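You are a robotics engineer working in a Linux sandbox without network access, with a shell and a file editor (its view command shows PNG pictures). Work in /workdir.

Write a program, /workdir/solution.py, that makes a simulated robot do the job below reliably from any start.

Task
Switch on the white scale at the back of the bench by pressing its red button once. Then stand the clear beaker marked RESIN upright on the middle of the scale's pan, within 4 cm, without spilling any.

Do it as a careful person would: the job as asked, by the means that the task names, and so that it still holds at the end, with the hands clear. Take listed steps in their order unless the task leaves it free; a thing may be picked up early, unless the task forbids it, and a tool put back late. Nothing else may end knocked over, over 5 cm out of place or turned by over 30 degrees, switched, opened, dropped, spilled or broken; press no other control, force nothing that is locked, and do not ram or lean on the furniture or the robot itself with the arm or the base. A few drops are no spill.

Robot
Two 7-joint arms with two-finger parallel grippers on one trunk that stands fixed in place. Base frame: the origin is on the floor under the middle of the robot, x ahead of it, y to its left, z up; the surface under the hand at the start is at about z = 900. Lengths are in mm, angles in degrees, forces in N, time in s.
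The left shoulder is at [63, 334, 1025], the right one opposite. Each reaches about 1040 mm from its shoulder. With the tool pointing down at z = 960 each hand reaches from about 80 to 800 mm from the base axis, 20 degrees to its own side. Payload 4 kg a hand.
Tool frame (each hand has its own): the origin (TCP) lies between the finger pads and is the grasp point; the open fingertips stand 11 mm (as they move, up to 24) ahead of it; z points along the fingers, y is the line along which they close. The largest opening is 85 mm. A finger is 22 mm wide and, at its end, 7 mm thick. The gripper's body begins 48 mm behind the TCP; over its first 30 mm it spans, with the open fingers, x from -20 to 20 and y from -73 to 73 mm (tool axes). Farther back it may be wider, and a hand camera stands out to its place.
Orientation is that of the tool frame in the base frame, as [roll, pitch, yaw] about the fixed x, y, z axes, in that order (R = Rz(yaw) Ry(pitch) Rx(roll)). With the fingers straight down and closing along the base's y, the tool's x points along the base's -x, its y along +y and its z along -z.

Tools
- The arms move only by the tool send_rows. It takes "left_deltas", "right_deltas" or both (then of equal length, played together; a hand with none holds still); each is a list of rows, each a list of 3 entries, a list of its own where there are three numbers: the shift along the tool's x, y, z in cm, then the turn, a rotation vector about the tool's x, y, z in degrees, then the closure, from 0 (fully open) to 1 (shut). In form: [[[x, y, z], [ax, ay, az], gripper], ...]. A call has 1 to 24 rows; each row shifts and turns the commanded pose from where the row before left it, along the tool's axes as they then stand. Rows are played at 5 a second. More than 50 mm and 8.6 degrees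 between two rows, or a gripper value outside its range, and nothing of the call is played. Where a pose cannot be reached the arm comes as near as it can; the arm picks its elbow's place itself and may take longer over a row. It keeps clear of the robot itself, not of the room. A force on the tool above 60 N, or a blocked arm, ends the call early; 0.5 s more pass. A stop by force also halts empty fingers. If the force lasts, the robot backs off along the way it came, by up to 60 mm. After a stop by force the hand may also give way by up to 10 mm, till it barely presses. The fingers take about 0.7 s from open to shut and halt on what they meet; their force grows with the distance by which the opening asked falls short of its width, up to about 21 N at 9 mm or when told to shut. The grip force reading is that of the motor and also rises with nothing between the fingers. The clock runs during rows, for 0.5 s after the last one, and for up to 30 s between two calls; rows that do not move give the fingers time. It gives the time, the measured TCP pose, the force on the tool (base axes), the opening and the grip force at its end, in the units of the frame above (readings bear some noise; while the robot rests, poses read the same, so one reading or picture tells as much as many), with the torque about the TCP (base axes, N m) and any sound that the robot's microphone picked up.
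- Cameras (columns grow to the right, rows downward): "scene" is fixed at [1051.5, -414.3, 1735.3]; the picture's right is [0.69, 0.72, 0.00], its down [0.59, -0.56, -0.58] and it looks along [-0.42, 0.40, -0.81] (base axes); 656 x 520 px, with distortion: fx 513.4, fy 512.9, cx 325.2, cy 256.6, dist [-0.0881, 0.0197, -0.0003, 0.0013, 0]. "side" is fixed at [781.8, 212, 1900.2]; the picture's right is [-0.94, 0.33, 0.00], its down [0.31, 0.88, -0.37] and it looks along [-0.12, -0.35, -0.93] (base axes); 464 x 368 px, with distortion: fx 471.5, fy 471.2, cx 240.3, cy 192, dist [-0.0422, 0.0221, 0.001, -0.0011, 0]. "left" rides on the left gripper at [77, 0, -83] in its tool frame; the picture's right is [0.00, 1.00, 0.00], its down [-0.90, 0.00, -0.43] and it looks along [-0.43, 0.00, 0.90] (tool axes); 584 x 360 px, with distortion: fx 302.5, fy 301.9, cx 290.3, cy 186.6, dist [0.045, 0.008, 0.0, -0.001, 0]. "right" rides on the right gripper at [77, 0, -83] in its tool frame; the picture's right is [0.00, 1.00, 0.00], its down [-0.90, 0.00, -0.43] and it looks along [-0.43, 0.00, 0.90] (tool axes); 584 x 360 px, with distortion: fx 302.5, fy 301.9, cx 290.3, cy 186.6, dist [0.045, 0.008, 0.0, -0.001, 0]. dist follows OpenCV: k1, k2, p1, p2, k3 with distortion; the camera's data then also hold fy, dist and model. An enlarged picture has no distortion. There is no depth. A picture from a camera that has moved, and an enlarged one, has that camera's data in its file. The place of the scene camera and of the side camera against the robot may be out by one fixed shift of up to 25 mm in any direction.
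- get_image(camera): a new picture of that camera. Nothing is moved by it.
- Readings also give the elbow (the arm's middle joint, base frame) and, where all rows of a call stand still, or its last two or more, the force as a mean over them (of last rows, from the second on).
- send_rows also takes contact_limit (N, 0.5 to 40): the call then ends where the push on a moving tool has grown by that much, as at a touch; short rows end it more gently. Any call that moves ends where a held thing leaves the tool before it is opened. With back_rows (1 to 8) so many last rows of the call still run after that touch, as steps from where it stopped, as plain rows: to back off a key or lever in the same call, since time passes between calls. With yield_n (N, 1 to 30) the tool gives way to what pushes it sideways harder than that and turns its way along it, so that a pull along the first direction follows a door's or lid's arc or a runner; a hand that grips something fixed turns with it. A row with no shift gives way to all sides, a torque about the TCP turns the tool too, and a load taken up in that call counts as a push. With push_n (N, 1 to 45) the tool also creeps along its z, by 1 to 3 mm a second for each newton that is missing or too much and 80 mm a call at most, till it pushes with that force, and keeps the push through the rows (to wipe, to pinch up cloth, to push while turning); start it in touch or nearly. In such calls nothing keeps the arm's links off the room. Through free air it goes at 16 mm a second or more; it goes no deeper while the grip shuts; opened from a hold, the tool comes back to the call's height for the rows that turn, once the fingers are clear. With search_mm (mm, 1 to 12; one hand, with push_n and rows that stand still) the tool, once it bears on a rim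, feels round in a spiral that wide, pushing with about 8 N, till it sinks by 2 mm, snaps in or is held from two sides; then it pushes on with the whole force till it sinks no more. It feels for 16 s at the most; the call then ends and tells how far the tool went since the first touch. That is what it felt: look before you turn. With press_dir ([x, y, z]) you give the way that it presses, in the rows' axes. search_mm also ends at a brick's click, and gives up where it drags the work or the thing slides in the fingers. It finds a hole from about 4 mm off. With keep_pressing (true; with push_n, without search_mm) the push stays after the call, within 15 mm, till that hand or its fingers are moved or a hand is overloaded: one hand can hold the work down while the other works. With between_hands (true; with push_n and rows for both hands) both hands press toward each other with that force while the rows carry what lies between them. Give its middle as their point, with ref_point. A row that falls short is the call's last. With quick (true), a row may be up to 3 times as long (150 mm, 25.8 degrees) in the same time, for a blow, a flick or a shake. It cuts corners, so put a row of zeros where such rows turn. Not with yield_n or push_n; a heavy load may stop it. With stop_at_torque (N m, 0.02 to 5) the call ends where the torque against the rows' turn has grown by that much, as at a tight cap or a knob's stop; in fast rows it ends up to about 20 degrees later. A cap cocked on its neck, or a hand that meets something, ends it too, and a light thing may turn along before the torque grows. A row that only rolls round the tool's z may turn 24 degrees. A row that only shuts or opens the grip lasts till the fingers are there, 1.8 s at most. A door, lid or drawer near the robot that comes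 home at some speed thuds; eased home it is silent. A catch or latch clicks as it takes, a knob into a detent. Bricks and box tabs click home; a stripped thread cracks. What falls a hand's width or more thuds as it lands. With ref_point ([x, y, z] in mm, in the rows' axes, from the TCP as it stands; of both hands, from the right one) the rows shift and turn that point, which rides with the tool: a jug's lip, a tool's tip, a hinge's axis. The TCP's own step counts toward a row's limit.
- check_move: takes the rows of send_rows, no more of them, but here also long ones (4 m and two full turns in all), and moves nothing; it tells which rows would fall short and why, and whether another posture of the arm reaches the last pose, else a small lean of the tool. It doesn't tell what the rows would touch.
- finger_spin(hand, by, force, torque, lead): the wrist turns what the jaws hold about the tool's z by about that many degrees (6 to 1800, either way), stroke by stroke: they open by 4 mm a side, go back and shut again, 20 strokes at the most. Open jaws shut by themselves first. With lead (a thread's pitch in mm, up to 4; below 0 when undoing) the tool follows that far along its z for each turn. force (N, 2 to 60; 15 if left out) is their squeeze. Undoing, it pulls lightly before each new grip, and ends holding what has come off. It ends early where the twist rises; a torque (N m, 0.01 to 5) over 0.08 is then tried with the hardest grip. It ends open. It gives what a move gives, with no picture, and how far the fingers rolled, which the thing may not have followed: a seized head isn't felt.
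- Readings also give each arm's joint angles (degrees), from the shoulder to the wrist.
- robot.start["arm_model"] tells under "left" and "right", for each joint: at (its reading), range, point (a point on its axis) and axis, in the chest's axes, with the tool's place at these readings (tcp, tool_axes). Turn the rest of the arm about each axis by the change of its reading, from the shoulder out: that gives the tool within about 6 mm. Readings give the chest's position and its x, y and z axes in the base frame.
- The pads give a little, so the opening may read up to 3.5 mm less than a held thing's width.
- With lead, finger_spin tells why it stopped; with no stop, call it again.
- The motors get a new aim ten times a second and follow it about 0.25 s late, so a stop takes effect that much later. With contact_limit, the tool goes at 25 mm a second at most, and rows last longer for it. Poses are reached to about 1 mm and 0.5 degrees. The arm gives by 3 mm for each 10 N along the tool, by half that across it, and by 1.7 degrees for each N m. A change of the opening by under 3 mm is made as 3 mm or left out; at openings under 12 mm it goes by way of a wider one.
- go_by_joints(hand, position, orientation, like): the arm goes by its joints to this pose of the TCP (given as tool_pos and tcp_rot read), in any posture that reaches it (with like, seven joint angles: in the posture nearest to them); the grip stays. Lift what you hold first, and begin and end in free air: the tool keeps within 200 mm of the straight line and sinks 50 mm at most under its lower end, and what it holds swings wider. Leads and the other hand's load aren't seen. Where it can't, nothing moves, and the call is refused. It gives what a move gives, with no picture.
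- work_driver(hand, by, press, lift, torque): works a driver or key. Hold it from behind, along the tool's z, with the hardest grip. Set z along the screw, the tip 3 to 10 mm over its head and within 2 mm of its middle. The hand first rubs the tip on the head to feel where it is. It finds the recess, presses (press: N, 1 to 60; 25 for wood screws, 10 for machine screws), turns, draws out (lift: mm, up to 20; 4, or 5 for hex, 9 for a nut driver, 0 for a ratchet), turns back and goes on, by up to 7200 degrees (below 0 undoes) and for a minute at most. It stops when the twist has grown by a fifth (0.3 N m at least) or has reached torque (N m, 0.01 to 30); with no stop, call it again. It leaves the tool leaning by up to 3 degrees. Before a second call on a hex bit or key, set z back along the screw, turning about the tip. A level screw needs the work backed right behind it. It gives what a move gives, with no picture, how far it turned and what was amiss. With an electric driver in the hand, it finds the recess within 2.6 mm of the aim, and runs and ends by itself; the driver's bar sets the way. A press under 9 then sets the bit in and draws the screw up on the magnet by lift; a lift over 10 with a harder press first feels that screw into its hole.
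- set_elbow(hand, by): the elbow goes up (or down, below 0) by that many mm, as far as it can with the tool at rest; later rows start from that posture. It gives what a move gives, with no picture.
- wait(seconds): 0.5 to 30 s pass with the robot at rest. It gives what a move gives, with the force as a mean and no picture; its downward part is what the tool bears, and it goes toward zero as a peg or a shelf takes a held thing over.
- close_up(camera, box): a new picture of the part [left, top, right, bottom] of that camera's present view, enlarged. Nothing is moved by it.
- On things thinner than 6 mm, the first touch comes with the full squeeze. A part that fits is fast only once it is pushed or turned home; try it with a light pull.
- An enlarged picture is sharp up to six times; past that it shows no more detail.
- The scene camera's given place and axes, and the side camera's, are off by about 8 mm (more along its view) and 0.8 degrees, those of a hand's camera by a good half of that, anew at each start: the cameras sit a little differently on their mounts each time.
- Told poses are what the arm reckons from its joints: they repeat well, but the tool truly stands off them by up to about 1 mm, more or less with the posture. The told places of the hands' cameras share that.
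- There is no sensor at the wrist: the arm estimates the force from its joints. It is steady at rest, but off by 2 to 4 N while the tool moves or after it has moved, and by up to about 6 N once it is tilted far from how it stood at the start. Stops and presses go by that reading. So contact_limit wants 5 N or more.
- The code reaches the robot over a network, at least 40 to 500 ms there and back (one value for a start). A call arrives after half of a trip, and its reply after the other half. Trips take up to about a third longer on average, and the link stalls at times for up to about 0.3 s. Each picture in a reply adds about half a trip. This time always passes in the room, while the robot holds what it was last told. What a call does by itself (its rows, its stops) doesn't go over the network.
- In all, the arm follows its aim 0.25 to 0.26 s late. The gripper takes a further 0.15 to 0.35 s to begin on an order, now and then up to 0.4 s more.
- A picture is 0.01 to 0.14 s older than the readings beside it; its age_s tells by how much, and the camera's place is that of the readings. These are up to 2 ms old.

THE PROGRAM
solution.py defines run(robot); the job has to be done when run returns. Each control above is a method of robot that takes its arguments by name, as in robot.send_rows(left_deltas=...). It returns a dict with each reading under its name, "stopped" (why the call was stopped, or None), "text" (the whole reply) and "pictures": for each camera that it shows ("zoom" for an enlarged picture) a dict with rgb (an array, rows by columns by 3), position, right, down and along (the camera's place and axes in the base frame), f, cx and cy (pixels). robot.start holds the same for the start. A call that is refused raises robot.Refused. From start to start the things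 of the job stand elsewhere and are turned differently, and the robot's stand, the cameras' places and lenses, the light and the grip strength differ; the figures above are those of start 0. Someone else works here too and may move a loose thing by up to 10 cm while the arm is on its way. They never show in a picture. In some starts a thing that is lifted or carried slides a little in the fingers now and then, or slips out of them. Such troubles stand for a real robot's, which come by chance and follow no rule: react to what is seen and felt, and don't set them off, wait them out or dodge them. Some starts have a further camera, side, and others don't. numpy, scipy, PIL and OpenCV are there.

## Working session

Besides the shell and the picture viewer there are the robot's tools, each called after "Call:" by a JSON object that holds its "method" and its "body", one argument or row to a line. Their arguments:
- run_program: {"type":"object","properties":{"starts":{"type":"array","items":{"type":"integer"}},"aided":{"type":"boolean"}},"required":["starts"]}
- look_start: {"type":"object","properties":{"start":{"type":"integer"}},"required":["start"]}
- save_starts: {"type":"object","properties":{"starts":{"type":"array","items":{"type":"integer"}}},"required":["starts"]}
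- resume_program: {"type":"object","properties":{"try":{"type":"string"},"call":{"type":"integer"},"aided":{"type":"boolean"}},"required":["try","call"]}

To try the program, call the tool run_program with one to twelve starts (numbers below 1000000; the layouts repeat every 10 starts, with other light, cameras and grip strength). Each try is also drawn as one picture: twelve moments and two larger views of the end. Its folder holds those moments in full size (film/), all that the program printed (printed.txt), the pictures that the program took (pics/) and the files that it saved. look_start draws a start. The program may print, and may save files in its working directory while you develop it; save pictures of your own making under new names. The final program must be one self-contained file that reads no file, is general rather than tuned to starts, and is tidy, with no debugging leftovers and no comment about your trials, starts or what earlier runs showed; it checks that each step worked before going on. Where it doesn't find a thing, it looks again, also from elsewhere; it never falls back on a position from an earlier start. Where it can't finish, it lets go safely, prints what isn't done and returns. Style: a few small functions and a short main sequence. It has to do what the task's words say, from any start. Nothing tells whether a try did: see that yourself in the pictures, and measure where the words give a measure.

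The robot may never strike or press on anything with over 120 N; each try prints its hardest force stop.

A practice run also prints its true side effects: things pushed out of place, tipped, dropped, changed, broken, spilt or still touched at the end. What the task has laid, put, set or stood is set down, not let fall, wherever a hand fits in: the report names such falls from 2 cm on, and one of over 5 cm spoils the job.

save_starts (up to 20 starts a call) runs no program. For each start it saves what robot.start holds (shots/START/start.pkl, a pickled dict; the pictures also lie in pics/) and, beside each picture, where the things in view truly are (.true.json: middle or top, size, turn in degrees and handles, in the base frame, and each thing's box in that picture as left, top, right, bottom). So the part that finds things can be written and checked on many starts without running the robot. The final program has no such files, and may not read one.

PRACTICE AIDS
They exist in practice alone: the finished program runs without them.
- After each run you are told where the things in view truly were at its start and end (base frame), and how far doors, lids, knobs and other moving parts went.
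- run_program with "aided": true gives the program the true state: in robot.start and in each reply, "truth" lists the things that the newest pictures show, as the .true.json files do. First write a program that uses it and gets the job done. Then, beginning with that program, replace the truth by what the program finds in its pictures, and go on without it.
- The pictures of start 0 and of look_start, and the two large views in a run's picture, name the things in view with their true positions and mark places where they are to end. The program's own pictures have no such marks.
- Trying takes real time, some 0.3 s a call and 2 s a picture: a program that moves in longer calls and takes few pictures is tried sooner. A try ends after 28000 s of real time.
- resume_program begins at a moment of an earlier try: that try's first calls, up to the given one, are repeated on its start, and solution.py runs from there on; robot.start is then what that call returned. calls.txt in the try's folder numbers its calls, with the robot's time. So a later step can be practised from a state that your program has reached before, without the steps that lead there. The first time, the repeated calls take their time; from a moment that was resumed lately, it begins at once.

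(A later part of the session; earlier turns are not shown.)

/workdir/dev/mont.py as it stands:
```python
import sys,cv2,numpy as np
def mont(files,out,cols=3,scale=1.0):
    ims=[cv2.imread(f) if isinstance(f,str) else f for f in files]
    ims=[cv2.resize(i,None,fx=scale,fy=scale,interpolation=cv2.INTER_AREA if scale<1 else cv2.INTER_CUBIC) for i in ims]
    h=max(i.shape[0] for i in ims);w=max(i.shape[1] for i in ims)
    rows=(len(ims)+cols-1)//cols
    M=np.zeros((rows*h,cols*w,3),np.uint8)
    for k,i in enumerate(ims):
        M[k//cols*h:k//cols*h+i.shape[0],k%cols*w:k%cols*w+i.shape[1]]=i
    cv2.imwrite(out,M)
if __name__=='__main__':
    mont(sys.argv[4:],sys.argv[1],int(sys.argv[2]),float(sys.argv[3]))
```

View /workdir/view/a.png

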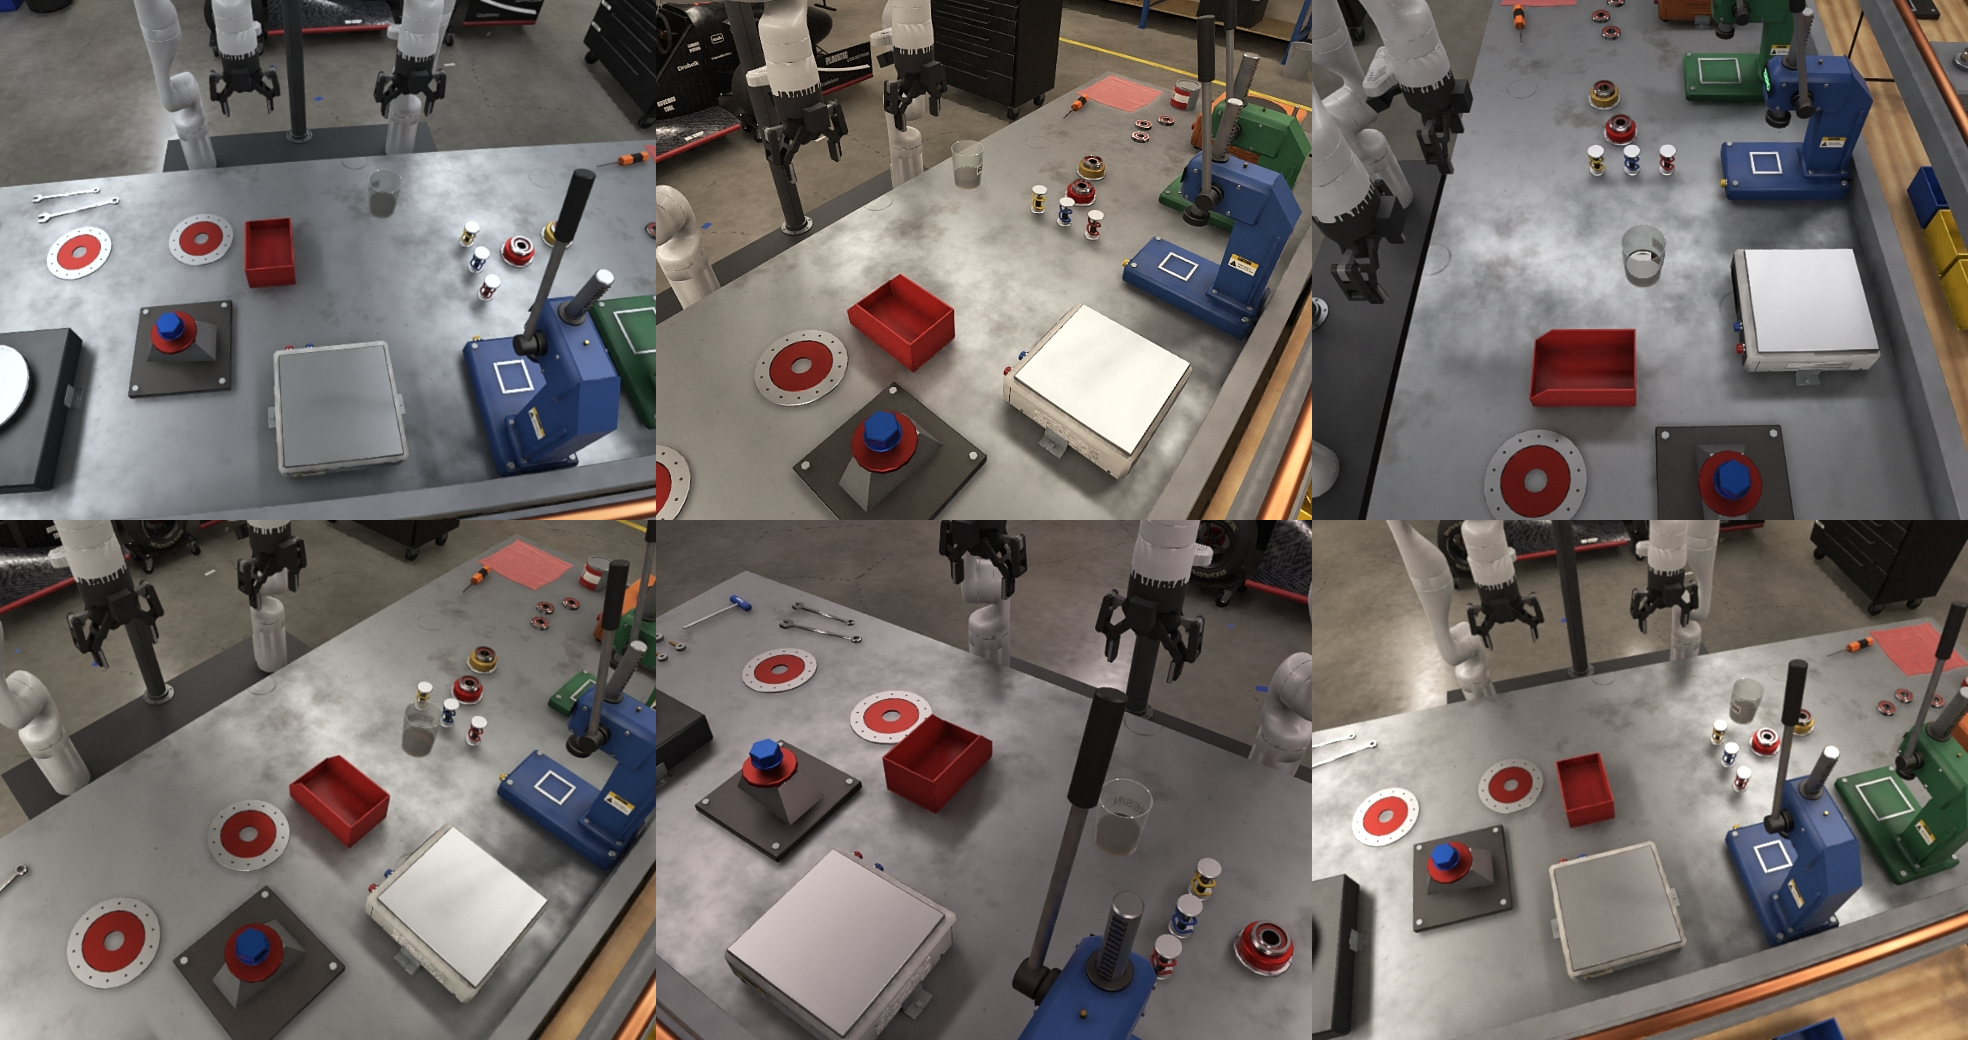

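View /workdir/view/b.png

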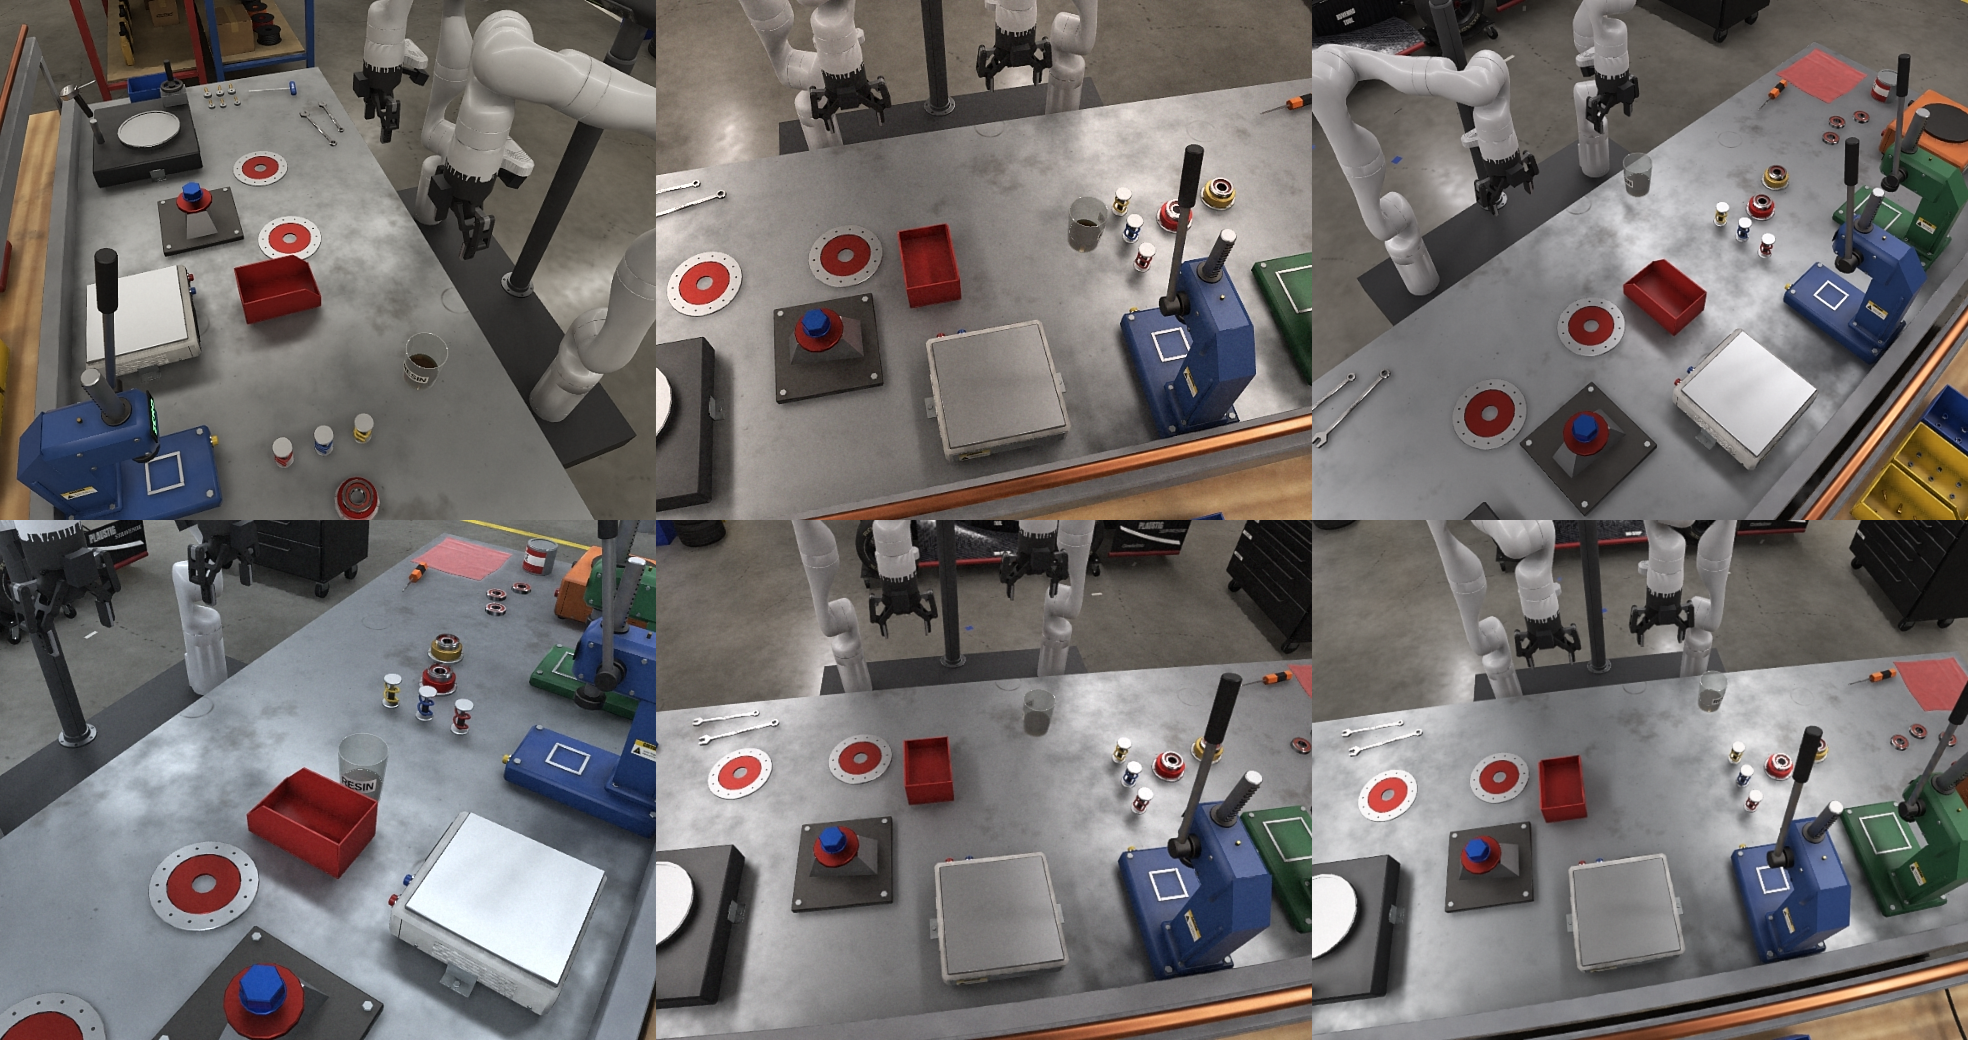

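```bash
cd /workdir; cat > dev/base.py <<'E'
import numpy as np, cv2, pickle
from scipy.spatial.transform import Rotation as Rot

def frame(yaw, pitch):
    y, p = np.radians([yaw, pitch])
    z = np.array([np.cos(y)*np.cos(p), np.sin(y)*np.cos(p), -np.sin(p)])
    x = np.array([np.cos(y)*np.sin(p), np.sin(y)*np.sin(p), np.cos(p)])
    return np.column_stack([x, np.cross(z, x), z])

def project(cam, P):
    d = np.asarray(P, float) - cam['position']
    z = d @ cam['along']; x = d @ cam['right'] / z; y = d @ cam['down'] / z
    k1, k2, p1, p2, k3 = cam.get('dist', np.zeros(5))
    r = x*x + y*y; g = 1 + r*(k1 + r*(k2 + r*k3))
    u = x*g + 2*p1*x*y + p2*(r + 2*x*x); v = y*g + p1*(r + 2*y*y) + 2*p2*x*y
    return np.stack([cam['f']*u + cam['cx'], cam.get('fy', cam['f'])*v + cam['cy']], -1)

class Arm:
    def __init__(s, robot, side):
        s.robot, s.side, s.last, s.grip = robot, side, robot.start, 0.0
    def pose(s):
        return np.array(s.last[s.side+'_tool_pos']), Rot.from_euler('xyz', s.last[s.side+'_tcp_rot'], degrees=True).as_matrix()
    def rows(s, p1, R1, step=35., turn=7.):
        p0, R0 = s.pose()
        rv = Rot.from_matrix(R0.T @ R1).as_rotvec()
        n = max(1, int(np.ceil(max(np.linalg.norm(p1-p0)/step, np.degrees(np.linalg.norm(rv))/turn))))
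        out = []
        for i in range(n):
            R = R0 @ Rot.from_rotvec(rv*i/n).as_matrix()
            out.append([(R.T @ (p1-p0)/n/10).tolist(), np.degrees(rv/n).tolist(), s.grip])
        return out
    def move(s, p, R, step=35., turn=7., **kw):
        rows = s.rows(np.array(p, float), R, step, turn)
        for i in range(0, len(rows), 24):
            s.last = s.robot.send_rows(**{s.side+'_deltas': rows[i:i+24]}, **kw)
            if s.last['stopped']: break
        s.show(p)
        return s.last
    def joints(s, p, R, like=None):
        kw = {} if like is None else dict(like=like)
        s.last = s.robot.go_by_joints(hand=s.side, position=list(map(float, p)), orientation=Rot.from_matrix(R).as_euler('xyz', degrees=True).tolist(), **kw)
        s.show(p)
    def set_grip(s, g, n=1):
        s.grip = g
        s.last = s.robot.send_rows(**{s.side+'_deltas': [[[0,0,0],[0,0,0],g]]*n})
        s.show(None)
    def show(s, p):
        l = s.last; h = s.side
        print(l['time_s'], None if p is None else np.round(p,1), l[h+'_tool_pos'], l[h+'_tcp_rot'], 'F', l[h+'_force'], 'q', l[h+'_joint angles'], 'el', l[h+'_elbow'], 'op', l[h+'_opening'], l[h+'_grip_force'], l['stopped'], list(l.get('pictures', {})))

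def truth(reply):
    return {t['name']: t for t in reply['truth']}
E
cat dev/base.py > solution.py; cat >> solution.py <<'E'

def run(robot):
    T = truth(robot.start)
    b = np.array(T['parts scale power button']['handles'][0]); c = np.array(T['resin cup']['centre'])
    u, v = project(robot.start['pictures']['scene'], c)
    r = robot.close_up(camera='scene', box=[int(u-55), int(v-45), int(u+55), int(v+45)])
    print(r['text']); print({k:(x if k!='rgb' else x.shape) for k,x in r['pictures']['zoom'].items()})
    a = Arm(robot, 'right')
    a.joints([520, -150, 1150], frame(0, 40))
    print(a.last['text'])
    robot.get_image(camera='right')
    a.move(b + [-130, 0, 90], frame(0, 35))
    print(a.last['text'])
    robot.close_up(camera='right', box=[150, 60, 430, 240])
    a.set_grip(1.0)
    a.move([520, -100, 1150], frame(30, 35))
    a.set_grip(0.0)
    R = frame(40, 25)
    a.move(c + [0,0,20] - 160*R[:,2], R)
    robot.close_up(camera='right', box=[150, 60, 430, 240])
E
```

```text
(no output)
```

Call:
{"method": "run_program", "body": {
  "starts": [1],
  "aided": true
}}

```text
start 1: the program ran to its end; ended at 21 s after 10 calls; force stops 0; side effects: none; picture: runs/002_start1/film.png
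truly, at the start (base frame, mm): parts scale power button middle [833.0, -70.0, 942.0], slid to -0.0 (shut 0.0, open 4.0); resin cup middle [452.0, 184.0, 950.0], turned -37.0 degrees; parts scale pan top [955.0, 10.0, 973.0], turned -90.0 degrees; yellow valve spring retainer middle [580.0, 370.0, 955.0], slid to -0.0 (shut 0.0, open 16.0); finished parts bin middle [573.0, -100.0, 937.0], turned -90.0 degrees; brake disc middle [503.0, -270.0, 902.0], turned -90.0 degrees; valve spring middle [580.0, 370.0, 917.0], turned 90.0 degrees; blue valve spring retainer middle [655.0, 370.0, 955.0], slid to -0.0 (shut 0.0, open 16.0); valve spring middle [655.0, 370.0, 917.0], turned 90.0 degrees; red hub bearing middle [630.0, 480.0, 934.0], slid to 0.0 (shut 0.0, open 14.0); red valve spring retainer middle [730.0, 370.0, 955.0], slid to -0.0 (shut 0.0, open 16.0); wheel hub middle [630.0, 480.0, 914.0], turned 90.0 degrees; valve spring middle [730.0, 370.0, 917.0], turned 90.0 degrees
truly, at the end (base frame, mm): parts scale power button middle [833.0, -70.0, 942.0], slid to -0.0 (shut 0.0, open 4.0); resin cup middle [452.0, 184.0, 950.0], turned -37.0 degrees; parts scale pan top [955.0, 10.0, 973.0], turned -90.0 degrees; yellow valve spring retainer middle [580.0, 370.0, 955.0], slid to -0.0 (shut 0.0, open 16.0); finished parts bin middle [573.0, -100.0, 937.0], turned -90.0 degrees; valve spring middle [580.0, 370.0, 917.0], turned 90.0 degrees; blue valve spring retainer middle [655.0, 370.0, 955.0], slid to -0.0 (shut 0.0, open 16.0); valve spring middle [655.0, 370.0, 917.0], turned 90.0 degrees; red hub bearing middle [630.0, 480.0, 934.0], slid to 0.0 (shut 0.0, open 14.0); red valve spring retainer middle [730.0, 370.0, 955.0], slid to -0.0 (shut 0.0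, open 16.0); brake disc middle [503.0, -270.0, 902.0], turned -90.0 degrees; wheel hub middle [630.0, 480.0, 914.0], turned 90.0 degrees; valve spring middle [730.0, 370.0, 917.0], turned 90.0 degrees
truly, parts that move: parts scale power button slides from 0 (shut) to 4 (open) mm: -0 at the start, -0 to -0 on the way, -0 at the end; yellow valve spring retainer slides from 0 (shut) to 16 (open) mm: -0 at the start, -0 to -0 on the way, -0 at the end; blue valve spring retainer slides from 0 (shut) to 16 (open) mm: -0 at the start, -0 to -0 on the way, -0 at the end; red hub bearing slides from 0 (shut) to 14 (open) mm: 0 at the start, 0 to 0 on the way, 0 at the end; red valve spring retainer slides from 0 (shut) to 16 (open) mm: -0 at the start, -0 to -0 on the way, -0 at the end; parts scale tare button slides from 0 (shut) to 4 (open) mm: -0 at the start, -0 to -0 on the way, -0 at the end; spring tester zero button slides from 0 (shut) to 4 (open) mm: -0 at the start, -0 to -0 on the way, -0 at the end
 656, 3)}
7.8 [ 520 -150 1150] [520.2, -150.4, 1150.4] [179.7, -50.0, 0.5] F [2.3, -0.1, -1.1] q [-68.2, -29.9, -70.1, 108.1, -33.9, 34.0, 7.7] el [-29.0, -134.0, 1386.1] op 85.2 0.1 None []
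time_s: 7.8
left_tool_pos: [401.6, 223.9, 1158.1]
left_tcp_rot: [-179.8, -0.1, 179.9]
left_force: [-1.1, -0.8, -0.1]
left_torque: [0.14, -0.17, -0.14]
left_opening: 85.2
left_grip_force: 0.1
left_joint angles: [-19.5, 9.5, -44.5, 78.4, 6.5, 94.8, 156.0]
left_elbow: [119.1, 358.1, 1441.0]
right_tool_pos: [520.2, -150.4, 1150.4]
right_tcp_rot: [179.7, -50.0, 0.5]
right_force: [2.3, -0.1, -1.1]
right_torque: [-0.06, 0.19, 0.22]
right_opening: 85.2
right_grip_force: 0.1
right_joint angles: [-68.2, -29.9, -70.1, 108.1, -33.9, 34.0, 7.7]
right_elbow: [-29.0, -134.0, 1386.1]
chest position: [0.0, 0.0, 1024.8]
chest axes: [[1.0, 0.0, 0.0], [0.0, 1.0, 0.0], [0.0, 0.0, 1.0]]
10.1 [ 697.  -70. 1032.] [697.3, -69.7, 1032.1] [-179.4, -54.7, -0.9] F [0.9, 0.0, 0.1] q [-111.9, -42.7, -117.9, 94.2, -51.5, 13.9, 12.5] el [154.2, -56.0, 1330.0] op 85.2 0.1 None []
time_s: 10.1
left_tool_pos: [401.5, 223.9, 1158.3]
left_tcp_rot: [-179.8, -0.1, 179.9]
left_force: [-1.7, -0.4, 0.4]
left_torque: [0.13, -0.22, -0.25]
left_opening: 85.2
left_grip_force: 0.1
left_joint angles: [-19.5, 9.4, -44.5, 78.4, 6.5, 94.8, 156.0]
left_elbow: [119.1, 358.1, 1441.0]
right_tool_pos: [697.3, -69.7, 1032.1]
right_tcp_rot: [-179.4, -54.7, -0.9]
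right_force: [0.9, 0.0, 0.1]
right_torque: [0.2, 0.11, 0.28]
right_opening: 85.2
right_grip_force: 0.1
right_joint angles: [-111.9, -42.7, -117.9, 94.2, -51.5, 13.9, 12.5]
right_elbow: [154.2, -56.0, 1330.0]
right joints allow a turn about the tool's z of: [200.0, -270.0]
chest position: [0.0, 0.0, 1024.8]
chest axes: [[1.0, 0.0, 0.0], [0.0, 1.0, 0.0], [0.0, 0.0, 1.0]]
12.0 None [697.2, -69.9, 1031.8] [-179.3, -54.8, -1.0] F [0.5, -0.5, 0.9] q [-112.0, -42.6, -118.0, 94.3, -51.6, 13.7, 12.7] el [154.0, -57.1, 1331.1] op 0.0 26.8 None []
14.2 [ 520 -100 1150] [519.4, -100.2, 1149.5] [179.7, -55.2, 30.4] F [2.2, 0.1, -1.6] q [-102.5, 4.8, -125.8, 115.1, -14.1, 13.3, 21.0] el [38.0, -355.9, 1443.6] op 0.0 27.0 None []
16.0 None [519.5, -100.0, 1149.4] [179.8, -55.1, 30.3] F [2.3, 0.1, -1.2] q [-102.5, 4.8, -125.7, 115.0, -14.2, 13.4, 21.0] el [38.0, -355.9, 1445.2] op 85.2 0.0 None []
20.7 [ 340.9   90.8 1037.6] [342.2, 89.8, 1038.0] [-180.0, -64.8, 40.0] F [2.4, -1.6, -1.8] q [-92.2, -12.3, -157.7, 136.4, -38.9, -35.0, 17.4] el [46.0, -237.0, 1435.0] op 85.2 0.0 None []
```

```bash
cd /workdir; ls runs/002_start1 runs/002_start1/pics; head -c 1500 runs/002_start1/printed.txt; cat runs/002_start1/calls.txt | cut -c1-150; python3 dev/mont.py view/a.png 2 1 runs/002_start1/pics/*.png
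```

```text
runs/002_start1:
calls.txt
film
film.png
pics
printed.txt
solution.py

runs/002_start1/pics:
000_left.json
000_left.png
000_right.json
000_right.png
000_scene.json
000_scene.png
000_side.json
000_side.png
001_zoom.json
001_zoom.png
004_right.json
004_right.png
006_zoom.json
006_zoom.png
013_zoom.json
013_zoom.png
5.72 times; it has an f, cx and cy of its own
{'position': array([1219.4,  -26.8, 1772.7]), 'right': array([0.0892, 0.996 , 0.    ]), 'down': array([ 0.8074, -0.0723, -0.5855]), 'along': array([-0.5832,  0.0522, -0.8107]), 'f': 2550.5, 'cx': 6.3, 'cy': 609.9, 'age_s': 0.045, 'rgb': (521, 656, 3)}
7.8 [ 520 -150 1150] [520.2, -150.4, 1150.4] [179.7, -50.0, 0.5] F [2.3, -0.1, -1.1] q [-68.2, -29.9, -70.1, 108.1, -33.9, 34.0, 7.7] el [-29.0, -134.0, 1386.1] op 85.2 0.1 None []
time_s: 7.8
left_tool_pos: [401.6, 223.9, 1158.1]
left_tcp_rot: [-179.8, -0.1, 179.9]
left_force: [-1.1, -0.8, -0.1]
left_torque: [0.14, -0.17, -0.14]
left_opening: 85.2
left_grip_force: 0.1
left_joint angles: [-19.5, 9.5, -44.5, 78.4, 6.5, 94.8, 156.0]
left_elbow: [119.1, 358.1, 1441.0]
right_tool_pos: [520.2, -150.4, 1150.4]
right_tcp_rot: [179.7, -50.0, 0.5]
right_force: [2.3, -0.1, -1.1]
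right_torque: [-0.06, 0.19, 0.22]
right_opening: 85.2
right_grip_force: 0.1
right_joint angles: [-68.2, -29.9, -70.1, 108.1, -33.9, 34.0, 7.7]
right_elbow: [-29.0, -134.0, 1386.1]
chest position: [0.0, 0.0, 1024.8]
chest axes: [[1.0, 0.0, 0.0], [0.0, 1.0, 0.0], [0.0, 0.0, 1.0]]
10.1 [ 697.  -70. 1032.] [697.3, -69.7, 1032.1] [-179.4, -54.7, -0.9] F [0.9, 0.0, 0.1] q [-111.9, -42.7, -117.9, 94.2, -51.5, 13.9, 12.5] el [154.2, -56.0, 1330.0] op 85.2 0.1 None []
time_s: 10.1
left_tool_pos: [401.5, 223.9, 1158.3]
left_tcp_rot: [-179.8, -0.1, 179.9]
left_force: [-1.7, -0.4, 0.4]
left_torque: [0.13, -0.22, -0.25]
left_openin1 0.1 s close_up
2 7.8 s go_by_joints
3 7.9 s get_image
4 10.1 s send_rows
5 10.2 s close_up
6 12.0 s send_rows
7 14.2 s send_rows
8 16.0 s send_rows
9 20.7 s send_rows
10 20.8 s close_up
```

View /workdir/view/a.png

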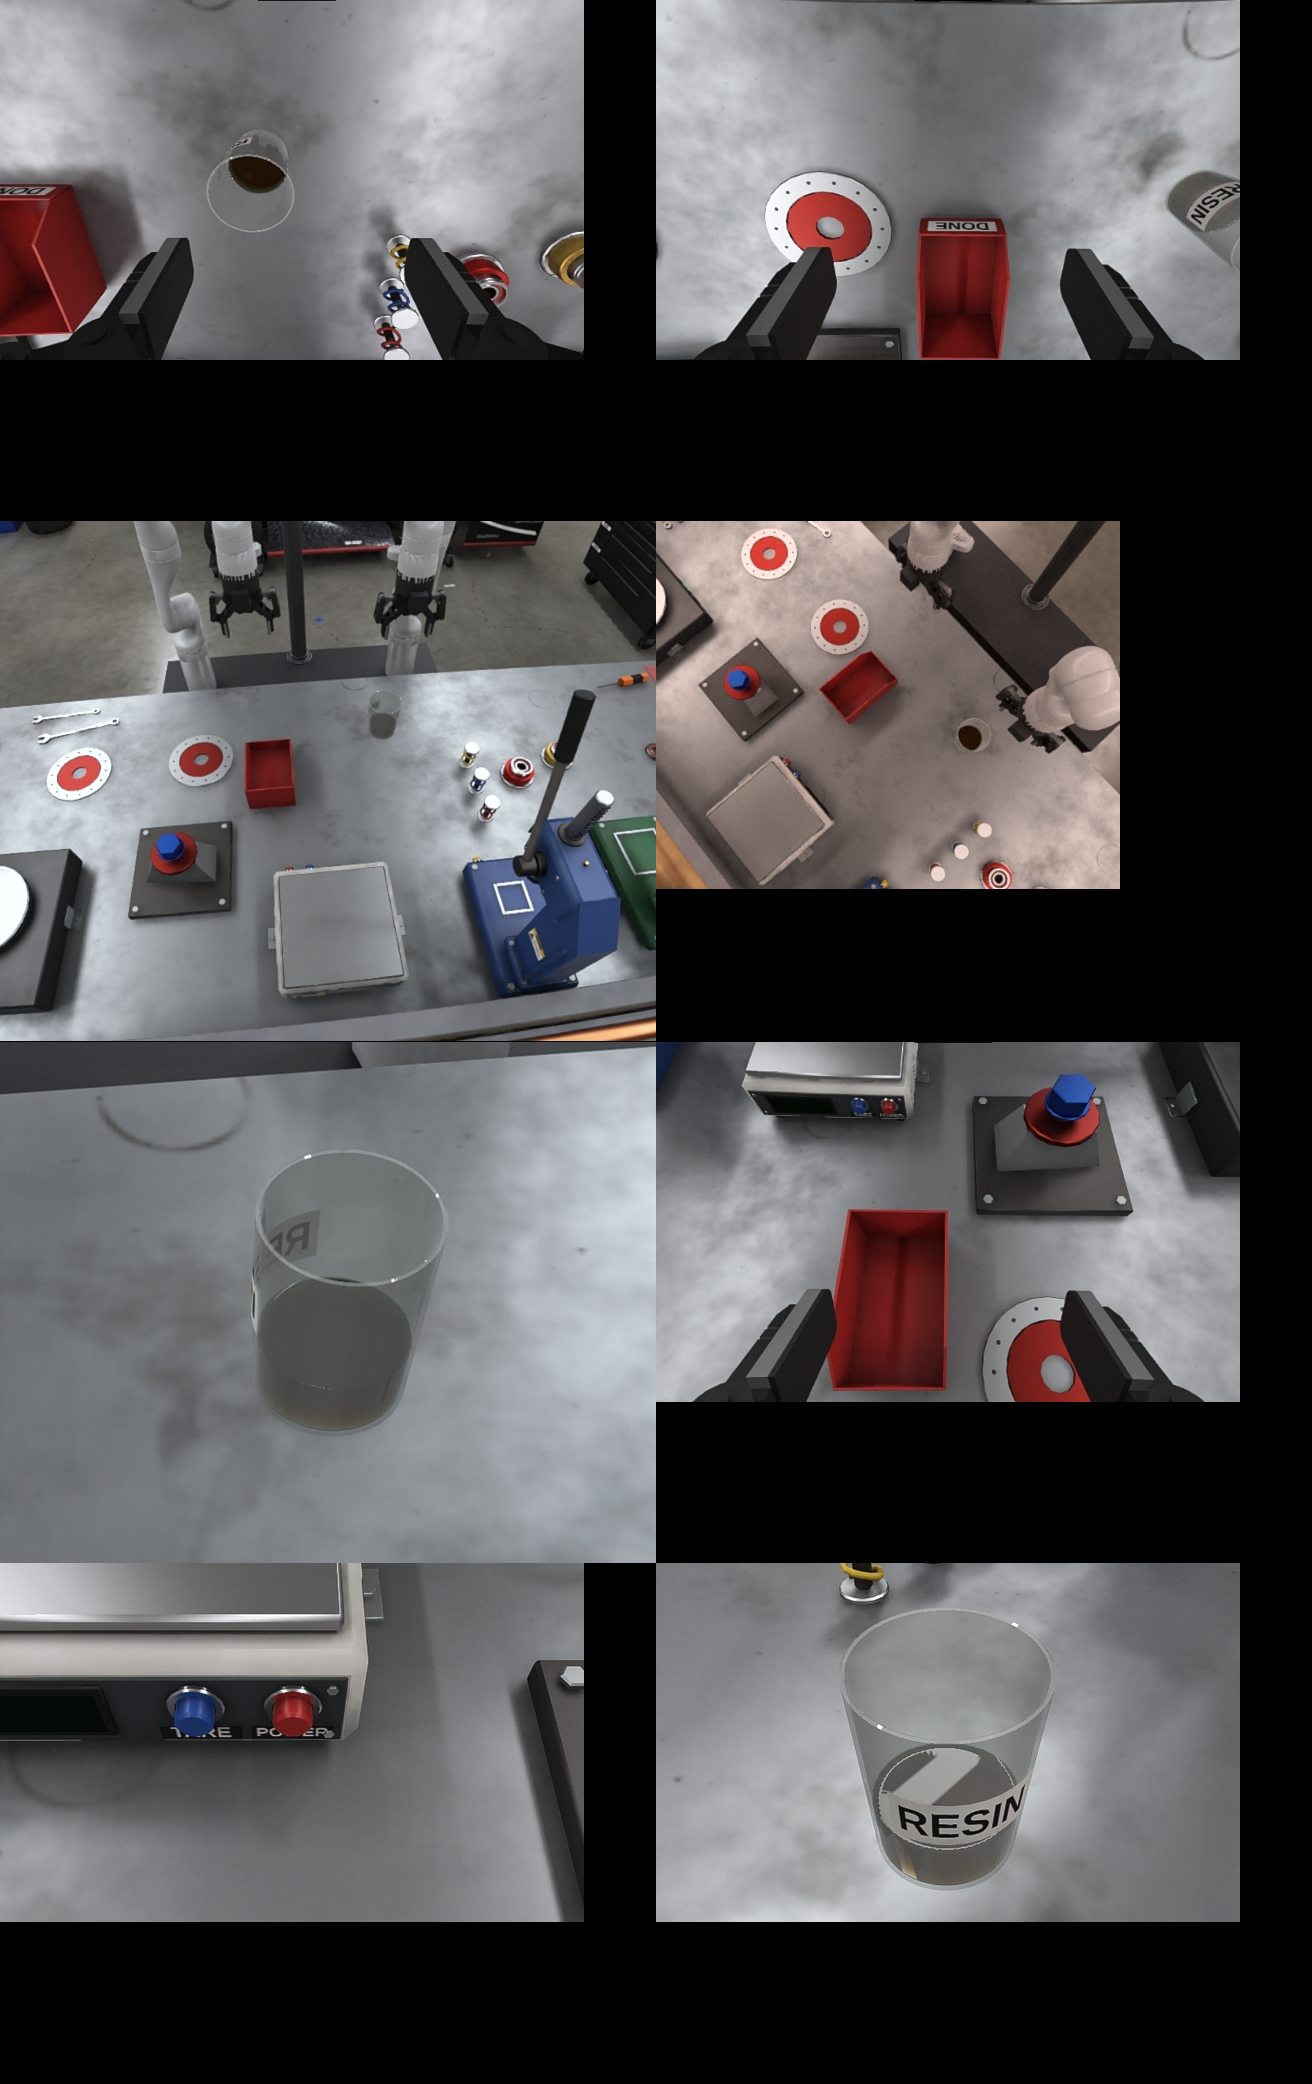

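View /workdir/runs/002_start1/film.png

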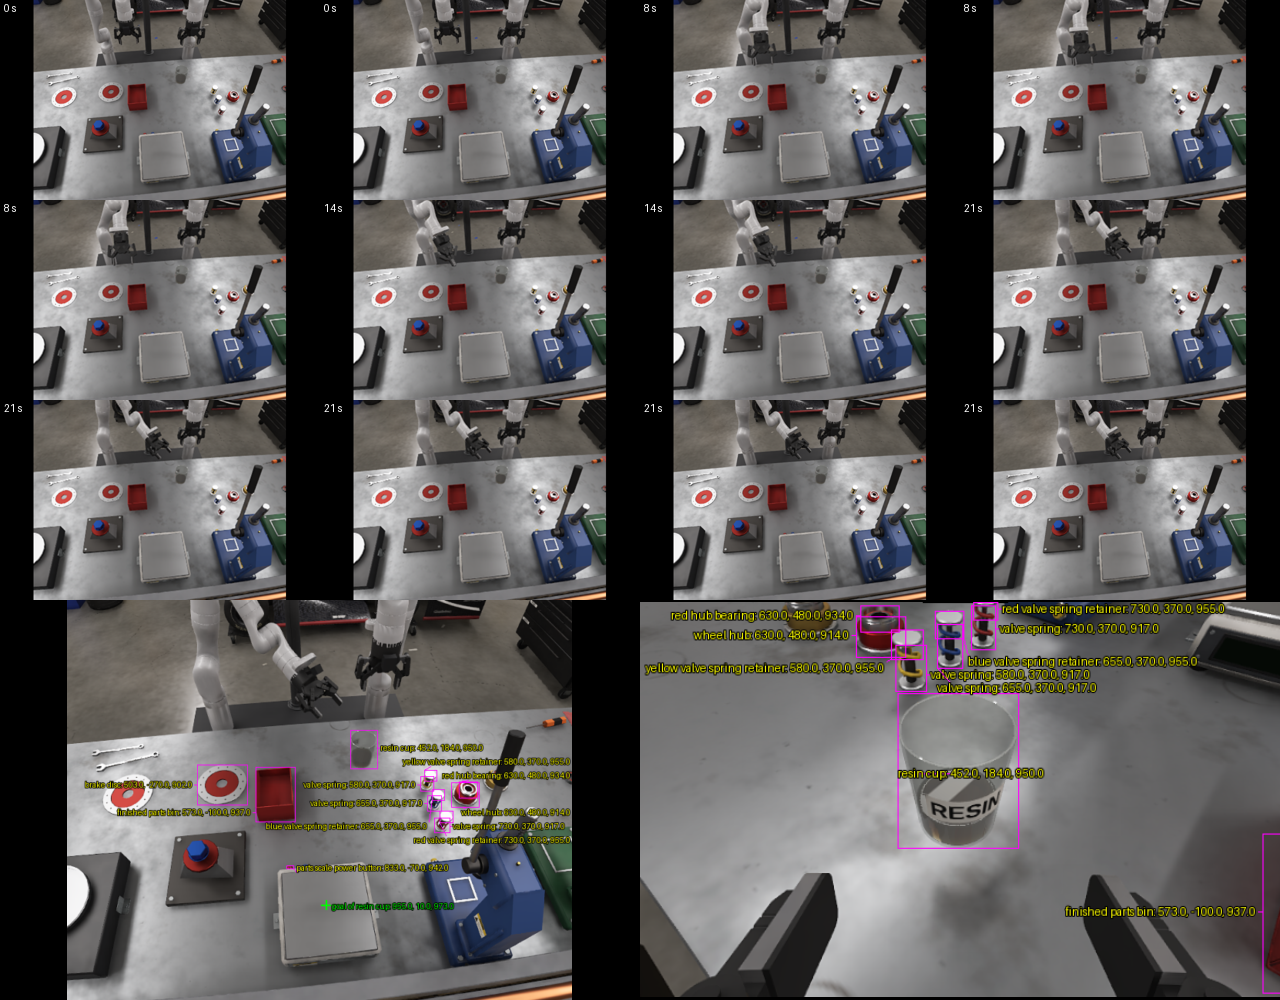

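```bash
cd /workdir; cat > dev/util.py <<'E'
import json,cv2,numpy as np,sys
sys.path.insert(0,'/workdir/dev')
from base import *
from mont import mont
def load(path):
    c=json.load(open(path.replace('.png','.json')))
    for k in ('position','right','down','along','dist'):
        if k in c: c[k]=np.array(c[k],float)
    c['rgb']=cv2.imread(path)[...,::-1].copy()
    return c
def circ(c,r,z,n=90):
    a=np.linspace(0,2*np.pi,n,endpoint=False)
    return np.stack([c[0]+r*np.cos(a),c[1]+r*np.sin(a),z+0*a],-1)
def dots(im,uv,col,s=1):
    for u,v in uv: cv2.circle(im,(int(round((u+.5)*s-.5)),int(round((v+.5)*s-.5))),1,col,-1)
E
cat > dev/t1.py <<'E'
from util import *
out=[]
c=load('runs/002_start1/pics/013_zoom.png');print({k:v for k,v in c.items() if k!='rgb'})
im=cv2.resize(c['rgb'][...,::-1],None,fx=2,fy=2,interpolation=cv2.INTER_CUBIC)
for r,z,col in((39,1000,(0,0,255)),(32,900,(0,255,0)),(32,935,(255,0,0))):
    dots(im,project(c,circ((452,184),r,z)),col,2)
out.append(im[:,250:900])
c=load('runs/002_start1/pics/006_zoom.png');print({k:v for k,v in c.items() if k!='rgb'})
im=cv2.resize(c['rgb'][...,::-1],None,fx=2,fy=2,interpolation=cv2.INTER_CUBIC)
a=np.linspace(0,6.28,20)
for y in (-70,-35):
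  dots(im,project(c,np.stack([827+0*a,y+7*np.cos(a),942+7*np.sin(a)],-1)),(0,255,0),2)
dots(im,project(c,[[860,y,973] for y in range(-85,105,5)]+[[x,-85,973] for x in range(860,1050,5)]),(0,255,0),2)
out.append(im[:,:800])
mont(out,'view/a.png',2)
E
python3 dev/t1.py
```

```text
{'position': array([ 308.4,   63. , 1142.2]), 'right': array([ 6.412e-01, -7.674e-01,  2.000e-04]), 'down': array([-0.5929, -0.4956, -0.6347]), 'along': array([ 0.4871,  0.4069, -0.7727]), 'f': 606.5, 'cx': 292.1, 'cy': 252.1, 'age_s': 0.047}
{'position': array([ 672.7,  -69.8, 1141.9]), 'right': array([-0.0103, -1.    , -0.0065]), 'down': array([-0.8718,  0.0122, -0.4896]), 'along': array([ 4.896e-01,  7.000e-04, -8.720e-01]), 'f': 606.5, 'cx': 292.1, 'cy': 252.1, 'age_s': 0.046}
```

View /workdir/view/a.png

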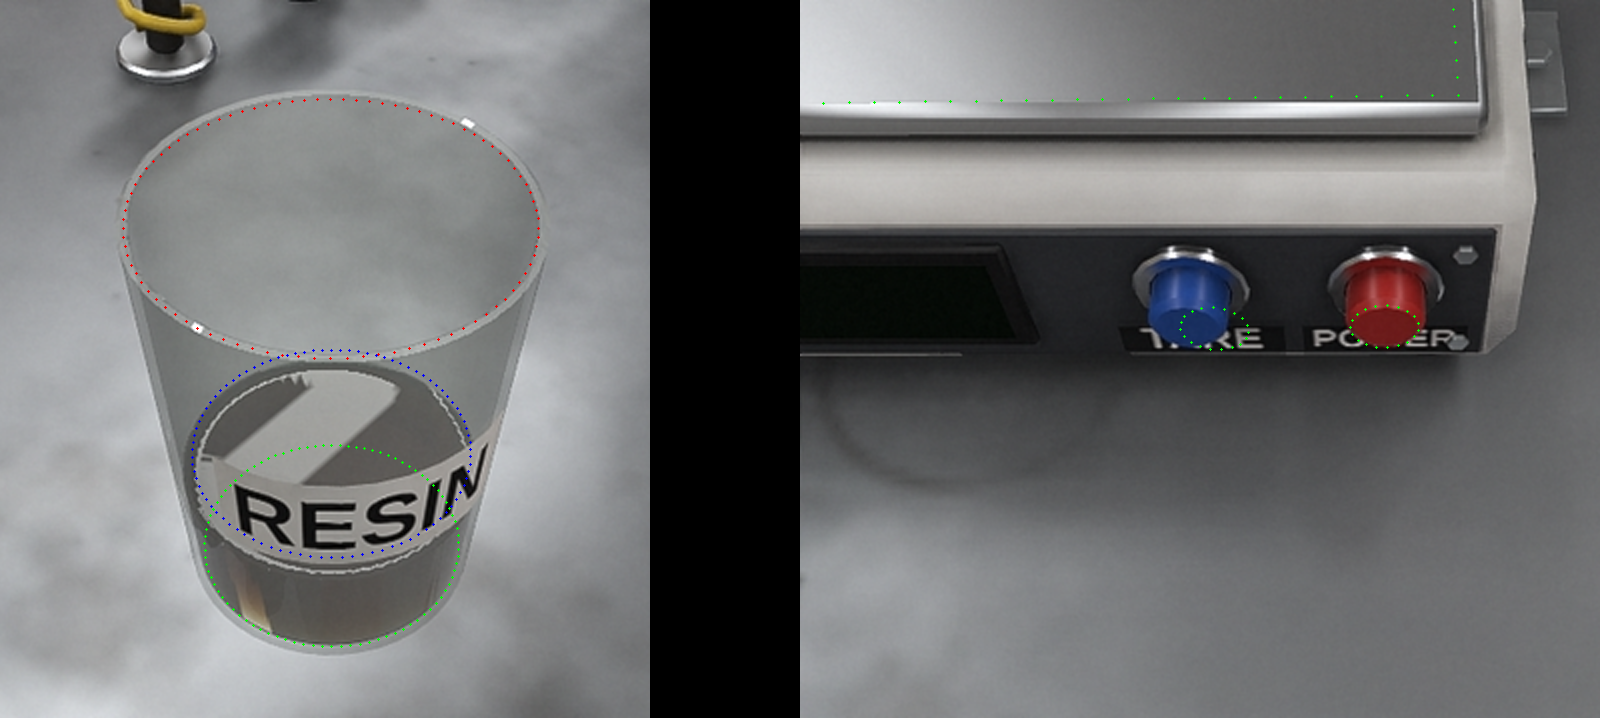

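```bash
cd /workdir; cat dev/base.py > solution.py; cat >> solution.py <<'E'

def run(robot):
    T = truth(robot.start)
    b = np.array(T['parts scale power button']['handles'][0]); c = np.array(T['resin cup']['centre']); pan = np.array(T['parts scale pan']['top'])
    l = Arm(robot, 'left'); a = Arm(robot, 'right')
    l.move([280, 600, 1260], l.pose()[1], step=45)
    a.joints([480, -170, 1130], frame(10, 25), like=[20, 10, 0, 120, 0, -15, -20])
    robot.get_image(camera='right')
    R = frame(0, 52)
    tip = R @ [11, 0, 24]
    a.grip = 1.0
    a.move(b - tip + [-15, 0, 0] - 100*R[:,2], R)
    robot.get_image(camera='right')
    a.move(b - tip + [-15, 0, 0], R)
    a.move(b - tip + [-3, 0, 0], R)
    for i in range(7):
        a.last = robot.send_rows(right_deltas=[[(R.T @ [0.15, 0, 0]).tolist(), [0,0,0], 1.0], [[0,0,0],[0,0,0],1.0]])
        a.show(None); print([x for x in a.last['text'].split('\n') if not x.startswith(('left', 'right_', 'chest', 'time'))], [k for k in a.last if not k.startswith(('left','right'))])
        if i in (1, 3, 6):
            r = robot.get_image(camera='right'); print(truth(r).get('parts scale power button'))
        if np.linalg.norm(a.last['right_force']) > 30: break
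    a.move(b - tip + [-15, 0, 0], R)
    a.move(b - tip + [-15, 0, 0] - 100*R[:,2], R)
    robot.get_image(camera='right')
    a.grip = 0.0
    a.move([330, 60, 1250], frame(40, 45))
    r = robot.get_image(camera='right')
    c = np.array(truth(r)['resin cup']['centre'])
    R = frame(-10, 24); h = np.array([R[0,2], R[1,2], 0]); h /= np.linalg.norm(h)
    g = np.array([c[0], c[1], 950]) - 2*h
    p0, R0 = a.pose()
    r = robot.check_move(right_deltas=a.rows(g - 100*h + [0,0,110], R) ); print({k:v for k,v in r.items() if not k.startswith(('left','right'))})
    r = robot.check_move(right_deltas=a.rows(g + [600,0,110], R, 200, 30) ); print({k:v for k,v in r.items() if not k.startswith(('left','right'))})
    a.move(g - 100*h + [0,0,110], R)
    robot.get_image(camera='right')
    a.move(g - 65*h + [0,0,15], R)
    robot.get_image(camera='right')
    a.move(g, R, step=12)
    robot.get_image(camera='right')
    a.set_grip(1.0)
    a.move(g + [0,0,100], R, step=15)
    robot.get_image(camera='right')
    R = frame(20, 24); h = np.array([R[0,2], R[1,2], 0]); h /= np.linalg.norm(h)
    g = pan + [0,0,50] - 2*h
    a.move(g + [0,0,27], R, step=20, turn=4)
    robot.get_image(camera='right')
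    a.move(g + [0,0,-8], R, step=3, contact_limit=6); print(a.last['text'])
    a.set_grip(0.0)
    a.move(a.pose()[0] - 80*h + [0,0,10], R, step=15)
    a.move(a.pose()[0] - 100*h + [0,0,60], R)
    robot.get_image(camera='right')
E
```

```text
(no output)
```

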